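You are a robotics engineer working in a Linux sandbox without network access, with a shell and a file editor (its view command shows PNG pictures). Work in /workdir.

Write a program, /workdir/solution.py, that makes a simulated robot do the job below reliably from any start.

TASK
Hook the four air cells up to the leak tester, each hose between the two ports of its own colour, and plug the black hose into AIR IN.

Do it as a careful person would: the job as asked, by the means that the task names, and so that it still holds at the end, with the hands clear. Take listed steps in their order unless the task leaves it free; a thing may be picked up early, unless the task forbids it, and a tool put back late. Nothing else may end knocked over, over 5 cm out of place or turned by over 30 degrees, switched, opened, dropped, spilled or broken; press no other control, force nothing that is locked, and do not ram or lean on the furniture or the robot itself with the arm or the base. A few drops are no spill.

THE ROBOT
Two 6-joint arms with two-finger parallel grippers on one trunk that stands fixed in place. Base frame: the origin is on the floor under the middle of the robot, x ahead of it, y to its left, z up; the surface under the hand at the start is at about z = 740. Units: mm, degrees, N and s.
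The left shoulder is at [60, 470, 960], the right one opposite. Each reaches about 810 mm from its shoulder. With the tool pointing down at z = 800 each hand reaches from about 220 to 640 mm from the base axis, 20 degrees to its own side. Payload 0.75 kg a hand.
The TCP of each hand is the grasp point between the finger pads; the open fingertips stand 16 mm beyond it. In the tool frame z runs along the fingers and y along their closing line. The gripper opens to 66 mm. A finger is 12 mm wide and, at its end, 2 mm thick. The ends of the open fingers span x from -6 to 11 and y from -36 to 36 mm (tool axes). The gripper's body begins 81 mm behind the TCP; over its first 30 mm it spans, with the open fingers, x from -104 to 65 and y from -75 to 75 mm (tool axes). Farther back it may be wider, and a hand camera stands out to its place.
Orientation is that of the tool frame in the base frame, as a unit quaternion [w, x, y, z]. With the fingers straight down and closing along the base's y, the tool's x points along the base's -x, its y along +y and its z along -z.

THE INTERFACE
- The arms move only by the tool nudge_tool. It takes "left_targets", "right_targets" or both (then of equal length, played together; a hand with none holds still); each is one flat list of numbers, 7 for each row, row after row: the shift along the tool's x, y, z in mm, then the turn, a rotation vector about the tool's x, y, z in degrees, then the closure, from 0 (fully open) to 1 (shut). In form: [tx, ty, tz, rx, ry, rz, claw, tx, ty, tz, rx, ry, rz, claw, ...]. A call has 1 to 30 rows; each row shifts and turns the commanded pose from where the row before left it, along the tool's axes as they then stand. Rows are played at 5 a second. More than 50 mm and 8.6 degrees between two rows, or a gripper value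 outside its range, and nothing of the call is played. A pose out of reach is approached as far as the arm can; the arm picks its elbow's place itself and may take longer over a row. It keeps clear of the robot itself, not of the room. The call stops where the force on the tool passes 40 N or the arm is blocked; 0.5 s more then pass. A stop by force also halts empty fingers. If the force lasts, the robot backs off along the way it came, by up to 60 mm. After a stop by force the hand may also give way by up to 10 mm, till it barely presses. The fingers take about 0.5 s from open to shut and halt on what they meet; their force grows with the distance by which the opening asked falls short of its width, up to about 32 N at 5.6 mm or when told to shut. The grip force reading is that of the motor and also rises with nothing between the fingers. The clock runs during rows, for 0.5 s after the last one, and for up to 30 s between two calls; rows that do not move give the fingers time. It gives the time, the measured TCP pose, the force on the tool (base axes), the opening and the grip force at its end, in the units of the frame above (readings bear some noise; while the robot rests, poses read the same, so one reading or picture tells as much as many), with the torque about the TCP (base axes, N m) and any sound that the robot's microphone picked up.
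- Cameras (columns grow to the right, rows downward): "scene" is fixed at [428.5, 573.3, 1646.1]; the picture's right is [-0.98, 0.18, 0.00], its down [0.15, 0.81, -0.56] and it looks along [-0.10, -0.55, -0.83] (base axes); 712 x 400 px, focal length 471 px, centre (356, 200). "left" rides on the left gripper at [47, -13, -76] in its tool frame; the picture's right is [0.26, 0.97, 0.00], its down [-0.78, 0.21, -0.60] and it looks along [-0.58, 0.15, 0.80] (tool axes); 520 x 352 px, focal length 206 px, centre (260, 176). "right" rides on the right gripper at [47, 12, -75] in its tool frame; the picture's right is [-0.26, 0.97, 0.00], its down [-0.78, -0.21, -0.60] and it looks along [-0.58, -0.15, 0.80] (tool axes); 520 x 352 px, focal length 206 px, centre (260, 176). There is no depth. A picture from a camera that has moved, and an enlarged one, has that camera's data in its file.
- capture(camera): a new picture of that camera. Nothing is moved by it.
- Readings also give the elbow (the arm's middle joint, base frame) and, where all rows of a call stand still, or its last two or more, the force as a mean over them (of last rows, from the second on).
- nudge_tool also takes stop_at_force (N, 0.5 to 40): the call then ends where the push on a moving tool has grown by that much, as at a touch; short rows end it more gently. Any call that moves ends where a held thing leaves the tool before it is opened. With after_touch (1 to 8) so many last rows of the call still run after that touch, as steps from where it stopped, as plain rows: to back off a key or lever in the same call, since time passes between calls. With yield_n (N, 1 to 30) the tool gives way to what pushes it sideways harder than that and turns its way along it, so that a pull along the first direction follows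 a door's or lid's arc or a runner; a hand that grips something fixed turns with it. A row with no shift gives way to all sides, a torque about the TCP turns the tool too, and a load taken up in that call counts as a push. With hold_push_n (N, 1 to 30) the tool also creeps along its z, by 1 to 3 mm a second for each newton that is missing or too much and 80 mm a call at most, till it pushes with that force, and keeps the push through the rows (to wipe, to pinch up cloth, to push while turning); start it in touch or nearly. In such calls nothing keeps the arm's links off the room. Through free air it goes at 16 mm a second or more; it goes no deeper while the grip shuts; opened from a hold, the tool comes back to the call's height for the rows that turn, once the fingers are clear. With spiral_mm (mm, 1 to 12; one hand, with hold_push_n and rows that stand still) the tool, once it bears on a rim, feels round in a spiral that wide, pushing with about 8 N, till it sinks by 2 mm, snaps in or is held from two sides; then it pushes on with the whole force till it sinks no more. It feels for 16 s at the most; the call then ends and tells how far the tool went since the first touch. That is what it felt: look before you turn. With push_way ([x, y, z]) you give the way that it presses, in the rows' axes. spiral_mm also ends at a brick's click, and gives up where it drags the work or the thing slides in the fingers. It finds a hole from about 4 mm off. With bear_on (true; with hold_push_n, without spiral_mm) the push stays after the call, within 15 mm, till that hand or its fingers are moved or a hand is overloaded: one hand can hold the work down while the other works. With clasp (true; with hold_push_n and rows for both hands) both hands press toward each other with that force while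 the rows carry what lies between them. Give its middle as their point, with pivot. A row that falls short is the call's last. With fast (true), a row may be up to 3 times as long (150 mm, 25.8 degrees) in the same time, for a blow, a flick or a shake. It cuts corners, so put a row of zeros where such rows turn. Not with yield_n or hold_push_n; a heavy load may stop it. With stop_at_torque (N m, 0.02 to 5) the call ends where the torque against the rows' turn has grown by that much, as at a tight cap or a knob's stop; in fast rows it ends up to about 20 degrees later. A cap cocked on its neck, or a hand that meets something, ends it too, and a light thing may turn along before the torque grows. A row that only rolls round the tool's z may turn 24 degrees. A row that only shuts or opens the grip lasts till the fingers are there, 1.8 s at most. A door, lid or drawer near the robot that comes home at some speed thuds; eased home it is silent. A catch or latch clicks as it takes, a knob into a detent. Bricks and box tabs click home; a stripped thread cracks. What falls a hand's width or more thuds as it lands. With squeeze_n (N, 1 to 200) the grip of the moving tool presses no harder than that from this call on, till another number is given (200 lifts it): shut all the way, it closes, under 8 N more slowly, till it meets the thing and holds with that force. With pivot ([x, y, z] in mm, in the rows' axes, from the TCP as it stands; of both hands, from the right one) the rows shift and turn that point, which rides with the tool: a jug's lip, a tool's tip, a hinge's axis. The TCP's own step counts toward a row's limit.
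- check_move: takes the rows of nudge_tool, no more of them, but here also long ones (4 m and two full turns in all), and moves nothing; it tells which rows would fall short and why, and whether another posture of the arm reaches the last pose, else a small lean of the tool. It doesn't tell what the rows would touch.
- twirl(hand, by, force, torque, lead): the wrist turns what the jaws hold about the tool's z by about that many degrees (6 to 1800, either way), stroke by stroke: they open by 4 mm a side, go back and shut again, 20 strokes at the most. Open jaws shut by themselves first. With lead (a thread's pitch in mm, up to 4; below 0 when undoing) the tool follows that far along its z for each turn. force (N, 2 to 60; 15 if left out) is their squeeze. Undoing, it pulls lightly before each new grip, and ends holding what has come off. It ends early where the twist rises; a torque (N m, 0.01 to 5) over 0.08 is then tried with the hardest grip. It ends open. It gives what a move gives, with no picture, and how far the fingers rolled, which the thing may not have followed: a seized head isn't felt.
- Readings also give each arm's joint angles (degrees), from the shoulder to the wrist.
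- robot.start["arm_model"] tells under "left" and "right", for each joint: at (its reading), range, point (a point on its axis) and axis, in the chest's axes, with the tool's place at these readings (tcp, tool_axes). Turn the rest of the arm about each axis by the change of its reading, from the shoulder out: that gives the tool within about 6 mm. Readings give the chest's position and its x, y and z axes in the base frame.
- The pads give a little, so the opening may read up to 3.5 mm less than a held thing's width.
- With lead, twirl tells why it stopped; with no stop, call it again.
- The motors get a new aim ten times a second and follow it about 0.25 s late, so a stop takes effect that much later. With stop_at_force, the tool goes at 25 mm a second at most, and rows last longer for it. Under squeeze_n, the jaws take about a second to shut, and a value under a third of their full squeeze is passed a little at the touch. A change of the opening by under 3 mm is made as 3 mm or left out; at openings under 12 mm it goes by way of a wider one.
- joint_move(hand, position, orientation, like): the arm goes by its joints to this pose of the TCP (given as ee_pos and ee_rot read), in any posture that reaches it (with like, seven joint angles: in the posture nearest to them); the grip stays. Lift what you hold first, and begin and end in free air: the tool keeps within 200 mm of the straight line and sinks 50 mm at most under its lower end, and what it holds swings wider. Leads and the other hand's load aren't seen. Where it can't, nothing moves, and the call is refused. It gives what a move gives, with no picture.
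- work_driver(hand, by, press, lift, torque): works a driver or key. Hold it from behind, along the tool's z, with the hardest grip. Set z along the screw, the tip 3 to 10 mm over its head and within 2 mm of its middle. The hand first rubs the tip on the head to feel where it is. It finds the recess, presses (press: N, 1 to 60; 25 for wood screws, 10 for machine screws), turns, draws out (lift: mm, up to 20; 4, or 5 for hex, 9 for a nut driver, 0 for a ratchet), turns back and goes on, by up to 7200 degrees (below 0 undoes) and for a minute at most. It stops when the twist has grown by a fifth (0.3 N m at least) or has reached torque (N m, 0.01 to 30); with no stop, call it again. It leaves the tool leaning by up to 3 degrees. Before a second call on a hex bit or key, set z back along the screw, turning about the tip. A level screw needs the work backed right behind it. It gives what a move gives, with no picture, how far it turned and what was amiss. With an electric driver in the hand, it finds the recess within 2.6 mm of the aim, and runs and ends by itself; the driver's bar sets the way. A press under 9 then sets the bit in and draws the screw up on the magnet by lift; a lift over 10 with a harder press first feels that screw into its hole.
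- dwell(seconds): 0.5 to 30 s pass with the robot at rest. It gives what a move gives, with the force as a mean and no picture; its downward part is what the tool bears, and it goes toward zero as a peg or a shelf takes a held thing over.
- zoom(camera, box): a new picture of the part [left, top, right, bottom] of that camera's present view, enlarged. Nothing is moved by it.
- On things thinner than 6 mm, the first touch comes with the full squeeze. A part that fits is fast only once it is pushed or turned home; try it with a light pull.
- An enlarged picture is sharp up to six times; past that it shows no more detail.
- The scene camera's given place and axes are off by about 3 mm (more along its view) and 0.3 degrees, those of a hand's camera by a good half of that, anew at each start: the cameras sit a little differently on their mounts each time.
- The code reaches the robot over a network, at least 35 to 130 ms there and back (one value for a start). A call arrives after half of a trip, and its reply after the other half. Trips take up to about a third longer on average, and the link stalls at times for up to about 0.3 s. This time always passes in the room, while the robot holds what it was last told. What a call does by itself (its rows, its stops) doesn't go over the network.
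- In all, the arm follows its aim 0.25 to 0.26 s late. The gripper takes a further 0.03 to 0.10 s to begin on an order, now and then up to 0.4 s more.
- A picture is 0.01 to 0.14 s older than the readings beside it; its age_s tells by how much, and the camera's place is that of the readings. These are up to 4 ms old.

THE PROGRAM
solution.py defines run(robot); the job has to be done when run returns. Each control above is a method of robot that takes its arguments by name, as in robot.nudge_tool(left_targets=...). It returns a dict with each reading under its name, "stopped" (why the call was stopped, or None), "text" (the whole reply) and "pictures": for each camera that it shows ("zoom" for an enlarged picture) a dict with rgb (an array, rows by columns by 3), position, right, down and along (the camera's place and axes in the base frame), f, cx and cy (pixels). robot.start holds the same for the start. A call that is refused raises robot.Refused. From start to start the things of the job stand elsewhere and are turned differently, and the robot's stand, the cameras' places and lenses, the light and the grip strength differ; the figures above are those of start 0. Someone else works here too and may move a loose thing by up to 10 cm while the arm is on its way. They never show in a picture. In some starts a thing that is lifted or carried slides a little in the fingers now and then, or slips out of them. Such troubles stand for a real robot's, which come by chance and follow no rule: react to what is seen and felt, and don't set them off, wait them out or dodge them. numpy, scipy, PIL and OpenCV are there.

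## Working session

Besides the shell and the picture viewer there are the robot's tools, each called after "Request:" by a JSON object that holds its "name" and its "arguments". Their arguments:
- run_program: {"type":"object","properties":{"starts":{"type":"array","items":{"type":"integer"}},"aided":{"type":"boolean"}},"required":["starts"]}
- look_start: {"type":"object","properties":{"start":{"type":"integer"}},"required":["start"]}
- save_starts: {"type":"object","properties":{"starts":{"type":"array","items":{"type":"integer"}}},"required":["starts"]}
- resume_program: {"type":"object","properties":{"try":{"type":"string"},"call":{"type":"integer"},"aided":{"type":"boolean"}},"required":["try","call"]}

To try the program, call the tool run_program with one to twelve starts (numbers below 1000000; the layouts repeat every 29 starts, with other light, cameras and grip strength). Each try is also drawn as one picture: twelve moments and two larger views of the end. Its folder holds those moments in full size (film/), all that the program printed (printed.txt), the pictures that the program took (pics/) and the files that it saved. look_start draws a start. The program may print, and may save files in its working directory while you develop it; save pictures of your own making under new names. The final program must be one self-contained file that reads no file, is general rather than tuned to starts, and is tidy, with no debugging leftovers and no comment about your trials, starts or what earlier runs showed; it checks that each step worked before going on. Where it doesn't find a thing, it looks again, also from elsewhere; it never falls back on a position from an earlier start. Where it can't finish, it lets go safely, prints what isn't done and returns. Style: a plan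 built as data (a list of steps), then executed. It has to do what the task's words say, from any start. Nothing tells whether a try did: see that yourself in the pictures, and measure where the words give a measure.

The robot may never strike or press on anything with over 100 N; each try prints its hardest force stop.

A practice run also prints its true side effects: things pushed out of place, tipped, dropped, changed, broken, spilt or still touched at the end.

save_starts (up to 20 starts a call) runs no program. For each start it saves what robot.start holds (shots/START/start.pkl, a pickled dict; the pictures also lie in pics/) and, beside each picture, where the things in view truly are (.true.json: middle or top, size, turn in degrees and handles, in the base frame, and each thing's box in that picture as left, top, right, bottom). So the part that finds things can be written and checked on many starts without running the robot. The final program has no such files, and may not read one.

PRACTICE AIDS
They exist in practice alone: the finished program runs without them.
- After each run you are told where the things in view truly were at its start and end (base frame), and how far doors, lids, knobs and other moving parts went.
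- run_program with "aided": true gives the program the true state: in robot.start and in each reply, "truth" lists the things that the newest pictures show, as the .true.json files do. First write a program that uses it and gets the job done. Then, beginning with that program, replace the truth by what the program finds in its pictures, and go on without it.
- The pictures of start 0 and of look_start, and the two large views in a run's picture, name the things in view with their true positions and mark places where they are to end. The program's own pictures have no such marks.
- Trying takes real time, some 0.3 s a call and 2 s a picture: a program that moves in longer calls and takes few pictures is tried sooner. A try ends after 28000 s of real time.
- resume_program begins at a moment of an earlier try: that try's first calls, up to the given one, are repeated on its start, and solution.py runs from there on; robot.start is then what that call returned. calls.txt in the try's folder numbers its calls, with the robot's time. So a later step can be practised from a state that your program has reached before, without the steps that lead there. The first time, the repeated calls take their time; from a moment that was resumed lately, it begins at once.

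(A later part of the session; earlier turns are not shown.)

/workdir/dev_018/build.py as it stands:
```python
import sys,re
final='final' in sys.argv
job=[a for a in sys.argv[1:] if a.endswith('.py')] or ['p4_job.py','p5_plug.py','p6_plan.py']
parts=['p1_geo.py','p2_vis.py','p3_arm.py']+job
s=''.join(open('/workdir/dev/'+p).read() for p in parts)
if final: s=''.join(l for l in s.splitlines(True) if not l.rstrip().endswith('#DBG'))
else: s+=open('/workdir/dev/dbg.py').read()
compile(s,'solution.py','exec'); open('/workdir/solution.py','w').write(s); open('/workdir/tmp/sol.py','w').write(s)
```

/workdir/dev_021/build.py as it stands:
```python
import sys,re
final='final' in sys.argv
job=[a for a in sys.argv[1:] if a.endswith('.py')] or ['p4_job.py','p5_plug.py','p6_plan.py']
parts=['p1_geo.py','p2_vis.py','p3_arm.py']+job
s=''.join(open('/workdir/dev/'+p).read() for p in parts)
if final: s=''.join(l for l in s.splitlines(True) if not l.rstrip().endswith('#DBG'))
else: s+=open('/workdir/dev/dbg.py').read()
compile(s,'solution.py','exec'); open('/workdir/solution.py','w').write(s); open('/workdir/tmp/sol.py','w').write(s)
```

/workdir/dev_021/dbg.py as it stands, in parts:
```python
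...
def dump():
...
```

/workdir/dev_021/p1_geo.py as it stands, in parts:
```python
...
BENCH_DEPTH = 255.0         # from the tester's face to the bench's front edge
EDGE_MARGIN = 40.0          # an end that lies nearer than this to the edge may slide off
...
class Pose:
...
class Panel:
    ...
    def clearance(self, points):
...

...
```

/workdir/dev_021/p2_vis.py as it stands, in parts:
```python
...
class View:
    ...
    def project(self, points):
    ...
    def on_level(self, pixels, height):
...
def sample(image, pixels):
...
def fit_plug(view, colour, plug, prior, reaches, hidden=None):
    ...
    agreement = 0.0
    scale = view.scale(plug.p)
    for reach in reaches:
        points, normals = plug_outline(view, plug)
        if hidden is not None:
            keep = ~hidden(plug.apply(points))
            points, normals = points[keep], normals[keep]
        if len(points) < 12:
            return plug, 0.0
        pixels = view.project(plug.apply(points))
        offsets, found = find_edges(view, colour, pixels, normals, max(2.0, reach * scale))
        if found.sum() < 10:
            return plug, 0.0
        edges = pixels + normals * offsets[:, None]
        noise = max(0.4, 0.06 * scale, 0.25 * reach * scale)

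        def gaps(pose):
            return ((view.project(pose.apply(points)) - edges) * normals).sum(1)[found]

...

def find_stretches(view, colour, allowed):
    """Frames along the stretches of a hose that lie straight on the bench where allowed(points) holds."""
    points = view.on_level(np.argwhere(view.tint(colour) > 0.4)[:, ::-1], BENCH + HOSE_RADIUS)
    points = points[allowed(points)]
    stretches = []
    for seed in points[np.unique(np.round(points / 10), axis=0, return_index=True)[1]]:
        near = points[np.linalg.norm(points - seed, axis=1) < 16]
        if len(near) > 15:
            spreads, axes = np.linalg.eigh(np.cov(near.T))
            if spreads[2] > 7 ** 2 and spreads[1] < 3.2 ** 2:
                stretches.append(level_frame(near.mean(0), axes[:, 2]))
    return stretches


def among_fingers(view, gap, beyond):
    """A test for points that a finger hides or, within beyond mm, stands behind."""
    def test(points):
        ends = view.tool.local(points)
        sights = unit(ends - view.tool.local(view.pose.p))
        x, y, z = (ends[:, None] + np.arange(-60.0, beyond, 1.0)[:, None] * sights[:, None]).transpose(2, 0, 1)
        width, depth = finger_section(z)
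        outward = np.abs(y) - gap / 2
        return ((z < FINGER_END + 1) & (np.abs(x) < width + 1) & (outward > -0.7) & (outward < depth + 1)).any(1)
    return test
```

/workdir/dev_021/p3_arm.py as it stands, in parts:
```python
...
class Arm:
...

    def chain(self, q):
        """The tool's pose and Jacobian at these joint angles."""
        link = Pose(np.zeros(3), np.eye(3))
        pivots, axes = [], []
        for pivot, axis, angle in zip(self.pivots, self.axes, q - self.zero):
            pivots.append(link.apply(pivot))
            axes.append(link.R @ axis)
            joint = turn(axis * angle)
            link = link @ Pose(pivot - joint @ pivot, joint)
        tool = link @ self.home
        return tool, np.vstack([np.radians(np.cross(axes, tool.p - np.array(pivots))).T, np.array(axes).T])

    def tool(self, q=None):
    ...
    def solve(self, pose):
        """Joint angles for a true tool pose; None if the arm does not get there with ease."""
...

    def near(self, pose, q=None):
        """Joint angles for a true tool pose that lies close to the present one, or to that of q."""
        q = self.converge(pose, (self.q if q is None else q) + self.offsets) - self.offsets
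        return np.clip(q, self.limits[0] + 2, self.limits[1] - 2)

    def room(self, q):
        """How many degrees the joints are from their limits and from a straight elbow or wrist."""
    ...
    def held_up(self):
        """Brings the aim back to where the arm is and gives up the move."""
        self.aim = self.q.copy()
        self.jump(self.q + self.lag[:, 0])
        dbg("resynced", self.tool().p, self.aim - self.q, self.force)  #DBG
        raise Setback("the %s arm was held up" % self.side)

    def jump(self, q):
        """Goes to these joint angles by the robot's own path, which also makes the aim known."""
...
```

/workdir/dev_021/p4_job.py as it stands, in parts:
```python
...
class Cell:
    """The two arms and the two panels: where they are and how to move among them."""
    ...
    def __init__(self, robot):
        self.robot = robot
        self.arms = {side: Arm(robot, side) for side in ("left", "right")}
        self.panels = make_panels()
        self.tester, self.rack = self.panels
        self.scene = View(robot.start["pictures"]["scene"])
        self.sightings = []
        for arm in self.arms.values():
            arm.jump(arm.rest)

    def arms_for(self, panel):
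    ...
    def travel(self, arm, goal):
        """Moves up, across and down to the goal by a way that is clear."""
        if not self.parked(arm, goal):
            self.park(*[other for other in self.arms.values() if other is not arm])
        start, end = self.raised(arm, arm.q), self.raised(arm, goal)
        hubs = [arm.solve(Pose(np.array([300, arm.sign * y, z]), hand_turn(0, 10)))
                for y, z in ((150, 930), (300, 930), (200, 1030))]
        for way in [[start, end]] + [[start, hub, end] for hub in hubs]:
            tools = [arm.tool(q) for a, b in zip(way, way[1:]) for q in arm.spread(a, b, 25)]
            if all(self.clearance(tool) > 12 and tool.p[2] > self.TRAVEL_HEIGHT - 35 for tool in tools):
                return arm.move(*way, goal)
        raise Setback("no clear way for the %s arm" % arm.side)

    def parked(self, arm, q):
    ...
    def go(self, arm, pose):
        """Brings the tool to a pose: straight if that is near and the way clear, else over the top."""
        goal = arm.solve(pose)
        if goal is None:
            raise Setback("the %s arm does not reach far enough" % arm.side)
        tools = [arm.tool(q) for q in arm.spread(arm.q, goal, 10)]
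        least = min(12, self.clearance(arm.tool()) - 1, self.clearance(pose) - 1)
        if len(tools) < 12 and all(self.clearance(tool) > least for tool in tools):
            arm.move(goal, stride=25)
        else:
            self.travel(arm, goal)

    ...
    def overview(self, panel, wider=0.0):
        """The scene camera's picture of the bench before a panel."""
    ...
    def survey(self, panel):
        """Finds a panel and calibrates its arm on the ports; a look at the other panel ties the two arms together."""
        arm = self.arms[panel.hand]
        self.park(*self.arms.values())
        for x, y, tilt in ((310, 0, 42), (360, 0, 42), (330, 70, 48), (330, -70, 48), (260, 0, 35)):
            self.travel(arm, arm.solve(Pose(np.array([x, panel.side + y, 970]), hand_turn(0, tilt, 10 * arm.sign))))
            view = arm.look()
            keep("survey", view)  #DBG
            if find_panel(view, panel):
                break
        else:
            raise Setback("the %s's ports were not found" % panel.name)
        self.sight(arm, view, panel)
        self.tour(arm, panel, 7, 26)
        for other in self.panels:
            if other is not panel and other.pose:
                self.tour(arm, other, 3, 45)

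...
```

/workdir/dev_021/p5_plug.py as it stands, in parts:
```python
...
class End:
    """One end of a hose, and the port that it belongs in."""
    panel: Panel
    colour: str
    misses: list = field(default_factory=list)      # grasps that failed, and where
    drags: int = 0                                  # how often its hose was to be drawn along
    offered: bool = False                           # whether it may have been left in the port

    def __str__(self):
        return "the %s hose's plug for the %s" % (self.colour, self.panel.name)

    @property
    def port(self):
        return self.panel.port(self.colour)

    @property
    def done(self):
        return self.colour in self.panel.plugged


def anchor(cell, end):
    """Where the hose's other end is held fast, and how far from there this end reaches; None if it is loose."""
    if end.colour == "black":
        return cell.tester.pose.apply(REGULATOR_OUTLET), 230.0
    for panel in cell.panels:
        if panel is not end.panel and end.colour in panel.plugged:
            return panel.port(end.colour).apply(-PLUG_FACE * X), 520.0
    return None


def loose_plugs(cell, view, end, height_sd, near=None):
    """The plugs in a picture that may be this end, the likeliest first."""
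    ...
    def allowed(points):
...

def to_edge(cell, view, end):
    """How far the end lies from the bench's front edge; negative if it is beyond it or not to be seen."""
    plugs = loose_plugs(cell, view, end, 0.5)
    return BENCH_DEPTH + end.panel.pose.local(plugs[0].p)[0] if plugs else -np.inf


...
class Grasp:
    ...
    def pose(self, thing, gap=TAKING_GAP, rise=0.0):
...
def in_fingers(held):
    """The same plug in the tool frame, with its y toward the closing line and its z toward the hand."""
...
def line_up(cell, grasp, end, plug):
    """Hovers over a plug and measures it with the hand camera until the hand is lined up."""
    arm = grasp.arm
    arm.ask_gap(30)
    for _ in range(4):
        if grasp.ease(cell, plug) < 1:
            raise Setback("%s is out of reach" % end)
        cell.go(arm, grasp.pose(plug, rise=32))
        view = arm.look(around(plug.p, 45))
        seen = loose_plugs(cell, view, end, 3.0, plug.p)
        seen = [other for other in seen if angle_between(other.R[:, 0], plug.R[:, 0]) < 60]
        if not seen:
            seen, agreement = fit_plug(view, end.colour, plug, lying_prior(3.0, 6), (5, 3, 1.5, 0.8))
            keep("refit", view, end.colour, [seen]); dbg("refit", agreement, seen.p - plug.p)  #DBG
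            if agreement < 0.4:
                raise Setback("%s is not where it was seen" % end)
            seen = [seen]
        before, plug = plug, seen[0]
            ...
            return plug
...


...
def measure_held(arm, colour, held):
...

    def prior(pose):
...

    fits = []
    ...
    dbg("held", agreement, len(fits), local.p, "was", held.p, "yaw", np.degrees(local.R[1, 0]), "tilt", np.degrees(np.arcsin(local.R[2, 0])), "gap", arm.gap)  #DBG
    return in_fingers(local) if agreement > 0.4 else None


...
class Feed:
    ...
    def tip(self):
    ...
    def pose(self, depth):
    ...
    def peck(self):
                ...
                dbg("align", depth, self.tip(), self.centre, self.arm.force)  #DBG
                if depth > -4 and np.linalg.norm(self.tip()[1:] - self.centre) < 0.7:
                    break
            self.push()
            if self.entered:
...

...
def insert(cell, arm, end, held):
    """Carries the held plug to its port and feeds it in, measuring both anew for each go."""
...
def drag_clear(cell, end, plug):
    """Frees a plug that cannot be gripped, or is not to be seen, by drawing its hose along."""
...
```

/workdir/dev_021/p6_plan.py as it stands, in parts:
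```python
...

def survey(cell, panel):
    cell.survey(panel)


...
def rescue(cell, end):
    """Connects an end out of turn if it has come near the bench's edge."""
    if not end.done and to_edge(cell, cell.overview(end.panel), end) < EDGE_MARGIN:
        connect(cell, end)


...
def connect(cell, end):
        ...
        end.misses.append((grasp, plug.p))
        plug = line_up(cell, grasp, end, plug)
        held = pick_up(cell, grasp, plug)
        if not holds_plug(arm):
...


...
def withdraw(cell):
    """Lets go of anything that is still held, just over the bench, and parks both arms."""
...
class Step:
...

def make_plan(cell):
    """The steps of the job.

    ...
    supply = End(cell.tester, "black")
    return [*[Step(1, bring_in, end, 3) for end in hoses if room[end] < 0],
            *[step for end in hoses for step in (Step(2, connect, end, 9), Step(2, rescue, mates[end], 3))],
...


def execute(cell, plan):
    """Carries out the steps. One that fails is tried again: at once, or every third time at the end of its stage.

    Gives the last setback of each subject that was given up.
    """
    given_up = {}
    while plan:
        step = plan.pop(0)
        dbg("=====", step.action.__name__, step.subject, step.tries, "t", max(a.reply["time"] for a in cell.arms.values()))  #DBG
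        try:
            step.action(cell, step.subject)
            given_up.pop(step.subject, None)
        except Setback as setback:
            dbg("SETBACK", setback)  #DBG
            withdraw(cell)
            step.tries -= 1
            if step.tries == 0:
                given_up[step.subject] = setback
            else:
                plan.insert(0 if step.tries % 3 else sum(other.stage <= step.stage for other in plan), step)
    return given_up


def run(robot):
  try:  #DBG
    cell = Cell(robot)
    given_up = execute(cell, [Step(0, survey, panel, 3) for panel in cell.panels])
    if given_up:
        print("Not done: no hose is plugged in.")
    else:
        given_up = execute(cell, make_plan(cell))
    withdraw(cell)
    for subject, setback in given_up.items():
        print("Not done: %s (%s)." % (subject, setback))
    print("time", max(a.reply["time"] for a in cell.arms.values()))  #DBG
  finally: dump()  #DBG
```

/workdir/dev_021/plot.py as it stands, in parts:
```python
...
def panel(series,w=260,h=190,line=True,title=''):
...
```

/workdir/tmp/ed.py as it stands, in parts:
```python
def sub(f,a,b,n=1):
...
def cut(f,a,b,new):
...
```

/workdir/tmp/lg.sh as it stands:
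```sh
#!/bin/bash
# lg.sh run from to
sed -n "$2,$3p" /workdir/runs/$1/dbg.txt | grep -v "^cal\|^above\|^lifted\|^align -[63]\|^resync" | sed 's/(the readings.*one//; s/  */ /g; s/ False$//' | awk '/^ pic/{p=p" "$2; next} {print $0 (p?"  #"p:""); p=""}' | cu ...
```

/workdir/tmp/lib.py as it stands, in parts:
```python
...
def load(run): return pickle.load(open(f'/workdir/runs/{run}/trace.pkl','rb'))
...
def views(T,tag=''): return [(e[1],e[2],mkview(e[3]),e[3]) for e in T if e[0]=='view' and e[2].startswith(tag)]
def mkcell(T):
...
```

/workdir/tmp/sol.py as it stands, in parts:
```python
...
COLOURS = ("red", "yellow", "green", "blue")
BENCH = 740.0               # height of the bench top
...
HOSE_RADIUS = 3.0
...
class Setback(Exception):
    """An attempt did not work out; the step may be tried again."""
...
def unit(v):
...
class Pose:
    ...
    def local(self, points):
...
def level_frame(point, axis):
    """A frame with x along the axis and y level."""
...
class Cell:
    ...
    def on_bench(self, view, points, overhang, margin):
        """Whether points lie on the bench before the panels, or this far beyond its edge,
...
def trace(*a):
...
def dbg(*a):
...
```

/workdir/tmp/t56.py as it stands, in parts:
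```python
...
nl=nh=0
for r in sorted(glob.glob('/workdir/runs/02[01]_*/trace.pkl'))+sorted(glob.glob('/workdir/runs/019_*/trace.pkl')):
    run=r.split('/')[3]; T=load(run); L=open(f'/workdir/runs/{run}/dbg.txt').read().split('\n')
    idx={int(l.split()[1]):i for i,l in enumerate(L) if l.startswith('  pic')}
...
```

```bash
cd /workdir; tmp/lg.sh 021_start143 145 200 | grep -v "^push\|^align"; echo; tmp/lg.sh 021_start120 59 262 | grep -v "^push\|^align\|^down\|^shut\|^port\|^held" | cut -c1-130
```

```text
seat blue 0.69 [-0.68 0.41 0.04] [ 0.27 0.4 -0.71]  # 45
===== rescue the blue hose's plug for the rack 3 t 205.90
seek [(372.6, -508.6, 748.0, -97, -1)]  # 46
===== connect the green hose's plug for the tester 9 t 210.10
seek [(313.7, 204.6, 748.0, 89, 2)]  # 47
seek [(306.9, 204.0, 746.7, 89, 1)]  # 48
GRASP left 40 0 0.00 direct ease 18.81
seek [(306.6, 204.2, 747.3, 89, 1)]  # 49
down 2 [ 0.85 -0.9 0.45] [-6.6 8.9 12.1]
shut [ 3.15 -4.61 3.16] 14.40
port [ 0.81 0.17 -0.74] roll 0 room 30.42  # 50
held 0.98 1 [-2.69 0.57 17.16] was [-3. 0. 20.12] yaw 0.38 tilt 39.65 gap 14.40  # 51
ASTRAY [435.01 16.25 835.59] [460.07 36.33 837.18]
SETBACK the left arm was held up
===== connect the green hose's plug for the tester 8 t 255.90
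seat green 0.70 [-0.5 -0.73 0.15] [ 0.65 0.18 -0.97]  # 52
===== rescue the green hose's plug for the rack 3 t 260.60
seek [(306.3, -454.7, 748.0, -88, -3)]  # 53
===== connect the red hose's plug for the tester 9 t 264.40
seek [(370.7, 249.5, 748.0, 91, 0)]  # 54
seek [(363.9, 248.0, 746.9, 90, 0)]  # 55
GRASP left 40 0 0.00 direct ease 18.81
seek [(363.8, 248.5, 747.2, 90, 1)]  # 56

===== connect the red hose's plug for the tester 9 t 85.40
seek [(253.1, 133.4, 747.9, 91, -1)]  # 30
seek [(260.6, 137.1, 746.9, 91, 2)]  # 31
GRASP left 40 0 0.00 direct ease 8.17
seek [(260.4, 137.8, 747.6, 91, 1)]  # 32
seat red 0.70 [-0.94 0.18 0.3 ] [ 0.66 -0.31 -1.21]  # 35
===== rescue the red hose's plug for the rack 3 t 127.90
seek [(278.2, -407.8, 748.0, -92, 0)]  # 36
===== connect the yellow hose's plug for the tester 9 t 132.30
seek [(445.6, 99.6, 748.0, 90, 0)]  # 37
seek [(452.1, 96.1, 749.0, 89, 0)]  # 38
DRAG [ 441.18 -196.36 743. ] right 0 -20 0 [-135.86 -67.21 0. ]  # 39
SETBACK the yellow hose is out of reach  # 40
===== connect the yellow hose's plug for the tester 8 t 155.60
seek [(445.6, 99.7, 748.0, 89, -1)]  # 41
seek [(452.4, 96.0, 749.0, 89, 0)]  # 42
DRAG [322.15 81.21 743. ] left 0 0 0 [-46.45 -48.05 0. ]  # 43
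seek [(445.6, 99.5, 748.0, 90, 0)]  # 45
seek [(452.3, 96.0, 748.8, 89, 0)]  # 46
DRAG [470.87 351.42 743. ] left 15 12 180 [-133.16 72.76 0. ]  # 47
SETBACK the yellow hose is not where it was seen  # 48
===== connect the yellow hose's plug for the tester 7 t 219.60
seek [(445.6, 99.6, 748.0, 90, 0)]  # 49
seek [(452.1, 96.0, 748.7, 89, 0)]  # 50
DRAG [472.12 359.11 743. ] left 15 0 180 [-132.94 72.76 0. ]  # 51
SETBACK the yellow hose is not where it was seen  # 52
===== rescue the yellow hose's plug for the rack 3 t 244.80
seek [(451.7, -527.2, 748.0, -89, -1)]  # 53
===== connect the blue hose's plug for the tester 9 t 244.80
seek [(340.4, 132.6, 748.0, 85, -7)]  # 54
seek [(347.9, 129.8, 747.1, 91, 3)]  # 55
GRASP left 40 0 0.00 direct ease 8.27
seek [(347.9, 130.2, 747.6, 90, 1)]  # 56
STOP stopped in row 1 (left hand): the arm was blocked; the commanded pose is now the measured one [] [438.96 -64.33 794.52]
seat blue 0.72 [-2.1 -0.25 0.25] [ 1.13 -0.04 -1.88]  # 59
seat blue 0.70 [-1.5 0.39 0.24] [ 1.28 -0.28 -1.59]  # 61
===== rescue the blue hose's plug for the rack 3 t 314.00
seek [(325.5, -366.7, 748.0, -83, 2)]  # 62
===== connect the green hose's plug for the tester 9 t 318.00
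seek [(269.8, 10.5, 748.0, 91, 0)]  # 63
seek [(274.0, 12.3, 745.4, 91, 2)]  # 64
GRASP right 40 0 0.00 direct ease 12.90
seek [(274.0, 17.1, 747.2, 91, 5)]  # 65
seat green 0.69 [-0.9 0.38 0.08] [ 1.06 -0.35 -1.08]  # 70
===== rescue the green hose's plug for the rack 3 t 377.80
seek [(289.2, -532.6, 748.1, -88, 0)]  # 71
===== connect the yellow hose's plug for the rack 9 t 381.60
seek [(451.7, -527.2, 748.0, -89, -1)]  # 72
seek [(439.7, -537.6, 746.6, -91, 1)]  # 73
GRASP right -15 0 0 move ease 21.86
SETBACK no clear way for the right arm
===== connect the yellow hose's plug for the rack 8 t 395.40
seek [(451.7, -527.1, 748.0, -89, -1)]  # 74
seek [(439.5, -537.5, 746.3, -91, 1)]  # 75
GRASP right 15 0 180 move ease 16.07
SETBACK no clear way for the right arm
===== connect the yellow hose's plug for the rack 7 t 409.00
seek [(451.7, -527.1, 748.0, -90, 0)]  # 76
seek [(439.4, -537.7, 746.3, -91, 1)]  # 77
GRASP right 0 0 180 move ease 8.39
seek [(440.7, -536.9, 747.4, -91, 0)]  # 78
lay [ 363.75 -575.31 748.81] -90.00
seek [(372.5, -568.7, 748.0, -91, -1)]  # 79
seek [(359.8, -576.8, 747.4, -93, 0)]  # 80
GRASP right 40 0 0.00 direct ease 18.81
seek [(360.0, -576.9, 747.5, -93, 1)]  # 81
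```

```bash
cd /workdir; R=runs/021_start120; S=runs/021_start143; python3 tmp/m.py tmp/a.png 3 0.8 $R/v039* $R/v043* $R/v044* $R/v047* $R/v048* $S/v052*; sed -n 170,186p $S/dbg.txt | cut -c1-120; cat > tmp/t57.py <<'E'
from lib import *
T=load('021_start143'); c=mkcell(T)
on=False;n=0;o=[]
for e in T:
    if e[0]=='view': on = 51<=e[1]<52
    if on and e[0]=='send':
        a=c.arms[e[1]]; t=a.tool(e[4]); o.append((e[2],t.p,a.tool(e[3]).p-t.p,e[5][e[1]+'_force'],e[5][e[1]+'_finger_gap'],round(c.clearance(t))))
for x in o[-9:]: print(*x)
print(c.tester.pose.p)
E
cd tmp; python3 t57.py
```

```text
align -3 [-2.35 -0.64  0.95] [0. 0.] [-3.4  3.4  2.4]
align -3 [-2.34  0.54  0.68] [0. 0.] [ 3.2 -5.4 -0.4]
align -2.50 [-2.17 -0.38 -0.35] [0. 0.] [-10.8  14.7   5.1]
push 0.00 [1.31 0.33 0.49] [-12.   15.9   3.5] False
push 0.00 [ 2.98  0.04 -0.28] [-14.8  18.9   6.4] False
push 0.00 [ 3.98  0.12 -0.18] [-17.4  18.7   7.2] False
push 3.50 [ 5.85  0.   -0.12] [-17.8  16.4   6.6] False
push 3.50 [ 6.99  0.17 -0.41] [-20.7  18.8   6.5] False
push 7.00 [ 7.5   0.23 -0.29] [-24.3  17.    7.3] False
push 10.50 [ 8.29  0.02 -0.4 ] [-26.   16.9   6.7] False
push 14.00 [ 8.78  0.09 -0.51] [-29.9  16.5   5. ] False
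push 17.50 [10.87  0.29 -0.23] [-28.9  13.9   5.6] False
push 17.50 [13.24  0.09 -0.39] [-34.4  19.3   6. ] True
ASTRAY [435.01  16.25 835.59] [460.07  36.33 837.18]
resynced [434.94  15.01 836.18] [-0.12 -1.52 -0.51 -0.14  0.15 -0.14] [ 3.6 -7.7 -1.5]
SETBACK the left arm was held up
===== connect the green hose's plug for the tester 8 t 255.90
1 [481.53  46.47 795.04] [27.61 13.39 16.52] [-29.9, 16.5, 5.0] 14.4 15
1 [483.63  46.58 795.33] [31.3  15.99 18.36] [-28.9, 13.9, 5.6] 14.4 13
1 [485.97  46.54 795.09] [31.09 16.18 18.71] [-34.4, 19.3, 6.0] 14.4 10
1 [485.2   46.26 795.73] [ 5.71 -5.25 18.81] [16.6, 1.8, -5.8] 14.4 11
1 [468.04  35.73 791.84] [22.87  5.28 22.7 ] [6.4, -1.7, -3.0] 26.2 28
4 [434.98  15.69 835.25] [27.84 14.84 31.  ] [10.6, -17.3, -7.0] 25.4 56
16 [ 117.81  188.87 1104.55] [-1.8   4.39  4.7 ] [1.8, -10.5, 7.3] 25.4 221
15 [450.67  51.93 905.87] [ 4.3  -1.25 13.58] [-8.3, 11.0, -0.6] 25.4 49
1 [451.38  52.04 905.97] [ 3.6  -1.36 13.48] [-8.2, 10.8, -0.2] 25.4 49
[511.36 105.07 785.03]
```

View /workdir/tmp/a.png

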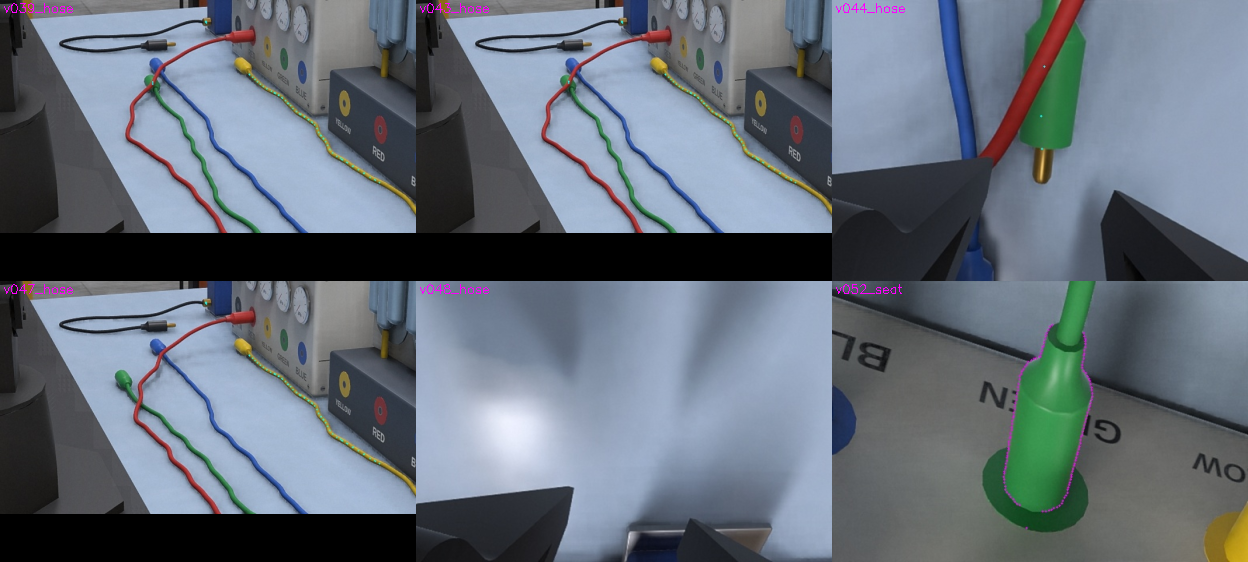

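```bash
cd /workdir/tmp; cp sol.py sol_old.py; cat > e62.py <<'E'
from ed import *
cut('p2_vis.py','def find_stretches(','def among_fingers(','''def crossed(view, colour, plug):
    """Whether a hose of another colour runs over the plug's body."""
    side = unit(np.cross(plug.R[:, 0], plug.p - view.pose.p))
    body = np.array([plug.p + s * plug.R[:, 0] + t * side for s in range(-14, 15, 2) for t in range(-6, 7, 2)])
    tint = np.max([view.tint(other) for other in COLOURS if other != colour], 0)
    return (sample(tint, view.project(body)) > 0.5).mean() > 0.15


def find_stretches(view, colour, allowed):
    """Frames along the stretches of a hose that lie straight on the bench where allowed(points) holds."""
    least = 0.7 if colour == "yellow" else 0.4      # red beside green blurs into a dull yellow
    points = view.on_level(np.argwhere(view.tint(colour) > least)[:, ::-1], BENCH + HOSE_RADIUS)
    points = points[allowed(points)]
    stretches = []
    for seed in points[np.unique(np.round(points / 10), axis=0, return_index=True)[1]]:
        near = points[np.linalg.norm(points - seed, axis=1) < 16]
        if len(near) > 15:
            spreads, axes = np.linalg.eigh(np.cov(near.T))
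            if spreads[2] > 7 ** 2 and spreads[1] < 3.2 ** 2:
                stretches.append(level_frame(near.mean(0), axes[:, 2]))
    return stretches


def continued(stretch, stretches):
    """Whether the hose goes on beyond a stretch, which tells it from a short patch of the same colour."""
    along, across, _ = np.abs(stretch.local([other.p for other in stretches])).T
    return ((along > 30) & (along < 70) & (across < 0.5 * along)).any()


''')
sub('p5_plug.py','''    if end.colour == "black":
        stretches = [stretch''','''    stretches = [stretch for stretch in stretches if continued(stretch, stretches)]
    if end.colour == "black":
        stretches = [stretch''')
sub('p5_plug.py','''until the hand is lined up."""''','''until the hand is lined up.

    Gives its pose, and whether another hose lies on it.
    """''')
sub('p5_plug.py','''< 10:
            return plug
''','''< 10:
            return plug, crossed(view, end.colour, plug)
''')
sub('p6_plan.py','''        plug = line_up(cell, grasp, end, plug)
''','''        plug, buried = line_up(cell, grasp, end, plug)
        if buried and end.drags < 2:
            dbg("BURIED")  #DBG
            drag_clear(cell, end, plug)
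            continue
''')
sub('p5_plug.py','''    return in_fingers(local) if agreement > 0.4 else None
''','''    if agreement > 0.4 and crossed(view, colour, plug):
        raise Setback("another hose is caught on the %s plug" % colour)
    return in_fingers(local) if agreement > 0.4 else None
''')
sub('p5_plug.py','''                if depth > -4 and np.linalg.norm(self.tip()[1:] - self.centre) < 0.7:
                    break
''','''                error = np.linalg.norm(self.tip()[1:] - self.centre)
                if depth > -7 and error > 4.5:
                    raise Setback("the hand is held back")
                if depth > -4 and error < 0.7:
                    break
''')
E
python3 e62.py; cd ..; python3 dev/build.py; cd tmp; cat > t58.py <<'E'
from lib import *
import glob,sol_old
for r in sorted(glob.glob('/workdir/runs/02[01]_*/trace.pkl')):
    run=r.split('/')[3]; T=load(run); c=mkcell(T); L=open(f'/workdir/runs/{run}/dbg.txt').read().split('\n')
    for k,tag,v,d in views(T,'hose'):
        i=L.index(f'  pic {k} hose'); col=[l for l in L[:i] if l.startswith('=====')][-1].split()[3]
        al=(lambda p:c.on_bench(v,p,0,5)) if d['tool'] is None else (lambda p:np.linalg.norm(p-v.tool.p*[1,1,0]-743*Z,axis=1)<60)
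        A=sol_old.find_stretches(v,col,al); B=find_stretches(v,col,al); C=[s for s in B if continued(s,B)]
        print(run[4:],k,col,'scene' if d['tool'] is None else 'hand',len(A),len(B),len(C) if d['tool'] is None else '',end=' | ')
E
python3 t58.py
```

```text
start116 54 blue scene 54 54 54 | start116 55 blue hand 12 12  | start124 66 blue scene 40 40 40 | start124 72 blue scene 39 39 39 | start124 78 blue scene 39 39 39 | start125 63 yellow scene 73 31 31 | start125 64 yellow hand 10 12  | start125 85 green scene 84 84 84 | start125 86 green hand 10 10  | start128 73 blue scene 61 61 61 | start128 74 blue hand 13 13  | start133 39 blue scene 64 64 60 | start133 40 blue hand 13 13  | start117 32 red scene 72 72 72 | start117 33 red hand 7 7  | start120 39 yellow scene 76 63 63 | start120 40 yellow hand 13 13  | start120 43 yellow scene 76 63 63 | start120 44 yellow hand 4 0  | start120 47 yellow scene 73 63 63 | start120 48 yellow hand 0 0  | start120 51 yellow scene 73 63 63 | start120 52 yellow hand 0 0  | start126 52 red scene 61 61 61 | start126 53 red hand 12 12  | start130 39 blue scene 31 31 28 | start130 40 blue hand 14 14  | start135 36 yellow scene 74 61 61 | start135 37 yellow hand 16 16  | start135 51 blue scene 56 56 56 | start135 52 blue hand 13 13  | start135 87 red scene 94 94 94 | start135 88 red hand 12 12  | start143 63 yellow scene 85 43 43 | start143 64 yellow hand 14 13  | start143 79 blue scene 81 81 81 | start143 80 blue hand 7 7  | 
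```

```bash
cd /workdir/tmp; python3 -c "
from ed import *
sub('p2_vis.py','least = 0.7 if','least = 0.52 if')"; cd ..; python3 dev/build.py; cd tmp; python3 t58.py | tr '|' '\n' | grep yellow | tr '\n' '|'; cat > t59.py <<'E'
from lib import *
T=load('021_start120'); c=mkcell(T)
for k,tag,v,d in views(T,'hose'):
    if k in(43,47):
        B=find_stretches(v,'yellow',lambda p:c.on_bench(v,p,0,5)); C=np.array([s.p for s in B if continued(s,B)]); print(len(B),len(C),C.min(0),C.max(0))
E
echo; python3 t59.py
```

```text
 start125 63 yellow scene 73 68 66 | start125 64 yellow hand 10 11  | start120 39 yellow scene 76 69 65 | start120 40 yellow hand 13 13  | start120 43 yellow scene 76 69 65 | start120 44 yellow hand 4 3  | start120 47 yellow scene 73 69 65 | start120 48 yellow hand 0 0  | start120 51 yellow scene 73 68 64 | start120 52 yellow hand 0 0  | start135 36 yellow scene 74 70 70 | start135 37 yellow hand 16 16  | start143 63 yellow scene 85 79 79 | start143 64 yellow hand 14 14  |
69 65 [ 440.01 -290.18  743.  ] [454.74  77.4  743.  ]
69 65 [ 440.01 -290.27  743.  ] [454.74  77.4  743.  ]
```

```bash
cd /workdir/tmp; cat > e63.py <<'E'
from ed import *
sub('p4_job.py','''        self.sightings = []
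        for arm in self.arms.values():
            arm.jump(arm.rest)
''','''        self.sightings = []
''')
sub('p3_arm.py','''    def chain(self, q):''','''    def __str__(self):
        return "the %s arm" % self.side

    def chain(self, q):''')
sub('p3_arm.py','raise Setback("the %s arm was held up" % self.side)','raise Setback("%s was held up" % self)')
sub('p4_job.py','raise Setback("no clear way for the %s arm" % arm.side)','raise Setback("there is no clear way for %s" % arm)')
sub('p4_job.py','''        goal = arm.solve(pose)
        if goal is None:
            raise Setback("the %s arm does not reach far enough" % arm.side)
        tools''','''        goal = arm.reach(pose)
        tools''')
sub('p3_arm.py','''    def near(self, pose''','''    def reach(self, pose):
        """Joint angles for a true tool pose that has to be reached."""
        q = self.solve(pose)
        if q is None:
            raise Setback("%s does not reach far enough" % self)
        return q

    def near(self, pose''')
sub('p4_job.py','self.travel(arm, arm.solve(Pose(np.array([x, panel','self.travel(arm, arm.reach(Pose(np.array([x, panel')
sub('p4_job.py','for hub in hubs]:','for hub in hubs if hub is not None]:')
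sub('p5_plug.py','''    offered: bool = False ''','''    room: float = np.inf                            # how far from the bench's edge it lay at first
    offered: bool = False ''')
sub('p6_plan.py','''def survey(cell, panel):
    cell.survey(panel)
''','''def fold(cell, arm):
    """Takes an arm from where it started to its place of rest."""
    arm.jump(arm.rest)
    if not cell.parked(arm, arm.q):
        raise Setback("%s did not get to its place of rest" % arm)


def survey(cell, panel):
    cell.survey(panel)


def size_up(cell, end):
    end.room = to_edge(cell, end)
''')
sub('p6_plan.py','to_edge(cell, cell.overview(end.panel), end) <','to_edge(cell, end) <')
sub('p5_plug.py','''def to_edge(cell, view, end):''','''def to_edge(cell, end):''')
sub('p5_plug.py','''    plugs = loose_plugs(cell, view, end, 0.5)
    return BENCH''','''    plugs = loose_plugs(cell, cell.overview(end.panel), end, 0.5)
    return BENCH''')
cut('p6_plan.py','def make_plan(','    mates = ','''def plan_survey(cell, ends):
    """The steps that find out where everything is."""
    return [*[Step(0, fold, arm, 2) for arm in cell.arms.values()],
            *[Step(0, survey, panel, 3) for panel in cell.panels],
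            *[Step(0, size_up, end, 2) for end in ends]]


def plan_job(cell, ends):
    """The steps that connect the hoses, then the air supply.

    Ends that might slide off the bench go first. Then, panel by panel, come those close by it,
    which others would bury, and the rest in an order in which no hose crosses a free port.
    """
    hoses = sorted(ends, key=lambda end: (
        np.clip(end.room, 0, EDGE_MARGIN), cell.panels.index(end.panel), end.room < BENCH_DEPTH - 95,
        end.panel.slots[end.colour] * cell.arms[end.panel.hand].sign))
''')
sub('p6_plan.py','if room[end] < 0]','if end.room < 0]')
cut('p6_plan.py','def execute(',None,'''def execute(cell, plan):
    """Carries out the steps. One that fails is tried again: at once, or every third time at the end of its stage.

    Gives the last setback of each subject that was given up. Nothing goes on without the steps of stage 0.
    """
    given_up = {}
    while plan:
        step = plan.pop(0)
        dbg("=====", step.action.__name__, step.subject, step.tries, "t", max(a.reply["time"] for a in cell.arms.values()))  #DBG
        try:
            step.action(cell, step.subject)
            given_up.pop(step.subject, None)
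        except (Setback, ValueError, cv2.error) as setback:     # a fit that breaks down is a setback too
            dbg("SETBACK", setback, "" if isinstance(setback, Setback) else __import__("traceback").format_exc())  #DBG
            withdraw(cell)
            step.tries -= 1
            if step.tries > 0:
                plan.insert(0 if step.tries % 3 else sum(other.stage <= step.stage for other in plan), step)
                continue
            given_up[step.subject] = setback
            if step.stage == 0:
                break
    return given_up


def run(robot):
    cell = Cell(robot)
    ends = [End(panel, colour) for panel in cell.panels for colour in COLOURS]
    given_up = execute(cell, plan_survey(cell, ends))
    if given_up:
        print("Not done: no hose is plugged in.")
    else:
        given_up = execute(cell, plan_job(cell, ends))
    withdraw(cell)
    for subject, setback in given_up.items():
        print("Not done: %s (%s)." % (subject, setback))
    print("time", max(a.reply["time"] for a in cell.arms.values())); dump()  #DBG
''')
E
python3 e63.py; cd ..; python3 dev/build.py; python3 tmp/lint.py; grep -n "Cell(" tmp/lib.py
```

```text
undefined set()
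unused ['_', '__init__', '__matmul__', '__str__', 'run', 'time']
long lines [1681, 1693, 1694, 1697] 1700
15:    c=Cell(Rb(start(0))); e=[e for e in T if e[0]=='state'][-1]
```

Request:
{"name": "run_program", "arguments": {"starts": [168]}}

```text
start 168: the program ran to its end; ended at 651 s after 561 calls; force stops 3, the hardest at 40 N; side effects: none; picture: runs/022_start168/film.png
truly, at the start (base frame, mm): green hose middle [339.0, -30.0, 743.0]; green hose plug middle [339.0, 289.0, 748.0], turned 3.0 degrees; green hose plug middle [335.0, -348.0, 748.0], turned -4.0 degrees; red hose middle [457.0, -157.0, 744.0]; red hose plug middle [387.0, 154.0, 748.0], turned -165.0 degrees; red hose plug middle [509.0, -471.0, 748.0], turned -170.0 degrees; blue hose middle [431.0, -41.0, 743.0]; blue hose plug middle [432.0, 272.0, 748.0], turned 155.0 degrees; blue hose plug middle [445.0, -356.0, 748.0], turned 4.0 degrees; yellow hose middle [523.0, -39.0, 743.0]; yellow hose plug middle [530.0, 280.0, 748.0], turned 2.0 degrees; yellow hose plug middle [512.0, -357.0, 748.0], turned -6.0 degrees; black hose middle [424.0, 391.0, 746.0]; black hose plug middle [468.0, 345.0, 748.0], turned 69.0 degrees
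truly, at the end (base frame, mm): green hose middle [438.0, -96.0, 762.0]; green hose plug middle [552.0, 97.0, 785.0], turned 86.0 degrees; green hose plug middle [553.0, -331.0, 785.0], turned -89.0 degrees; red hose middle [413.0, 25.0, 763.0]; red hose plug middle [554.0, 213.0, 785.0], turned 89.0 degrees; red hose plug middle [553.0, -163.0, 785.0], turned -90.0 degrees; blue hose middle [400.0, -104.0, 760.0]; blue hose plug middle [553.0, 39.0, 785.0], turned -89.0 degrees; blue hose plug middle [553.0, -247.0, 785.0], turned -95.0 degrees; yellow hose middle [395.0, 42.0, 756.0]; yellow hose plug middle [553.0, 155.0, 785.0], turned -78.0 degrees; yellow hose plug middle [553.0, -79.0, 785.0], turned 86.0 degrees; black hose middle [461.0, 329.0, 759.0]; black hose plug middle [554.0, 271.0, 785.0], turned 91.0 degrees
time 650.8
```

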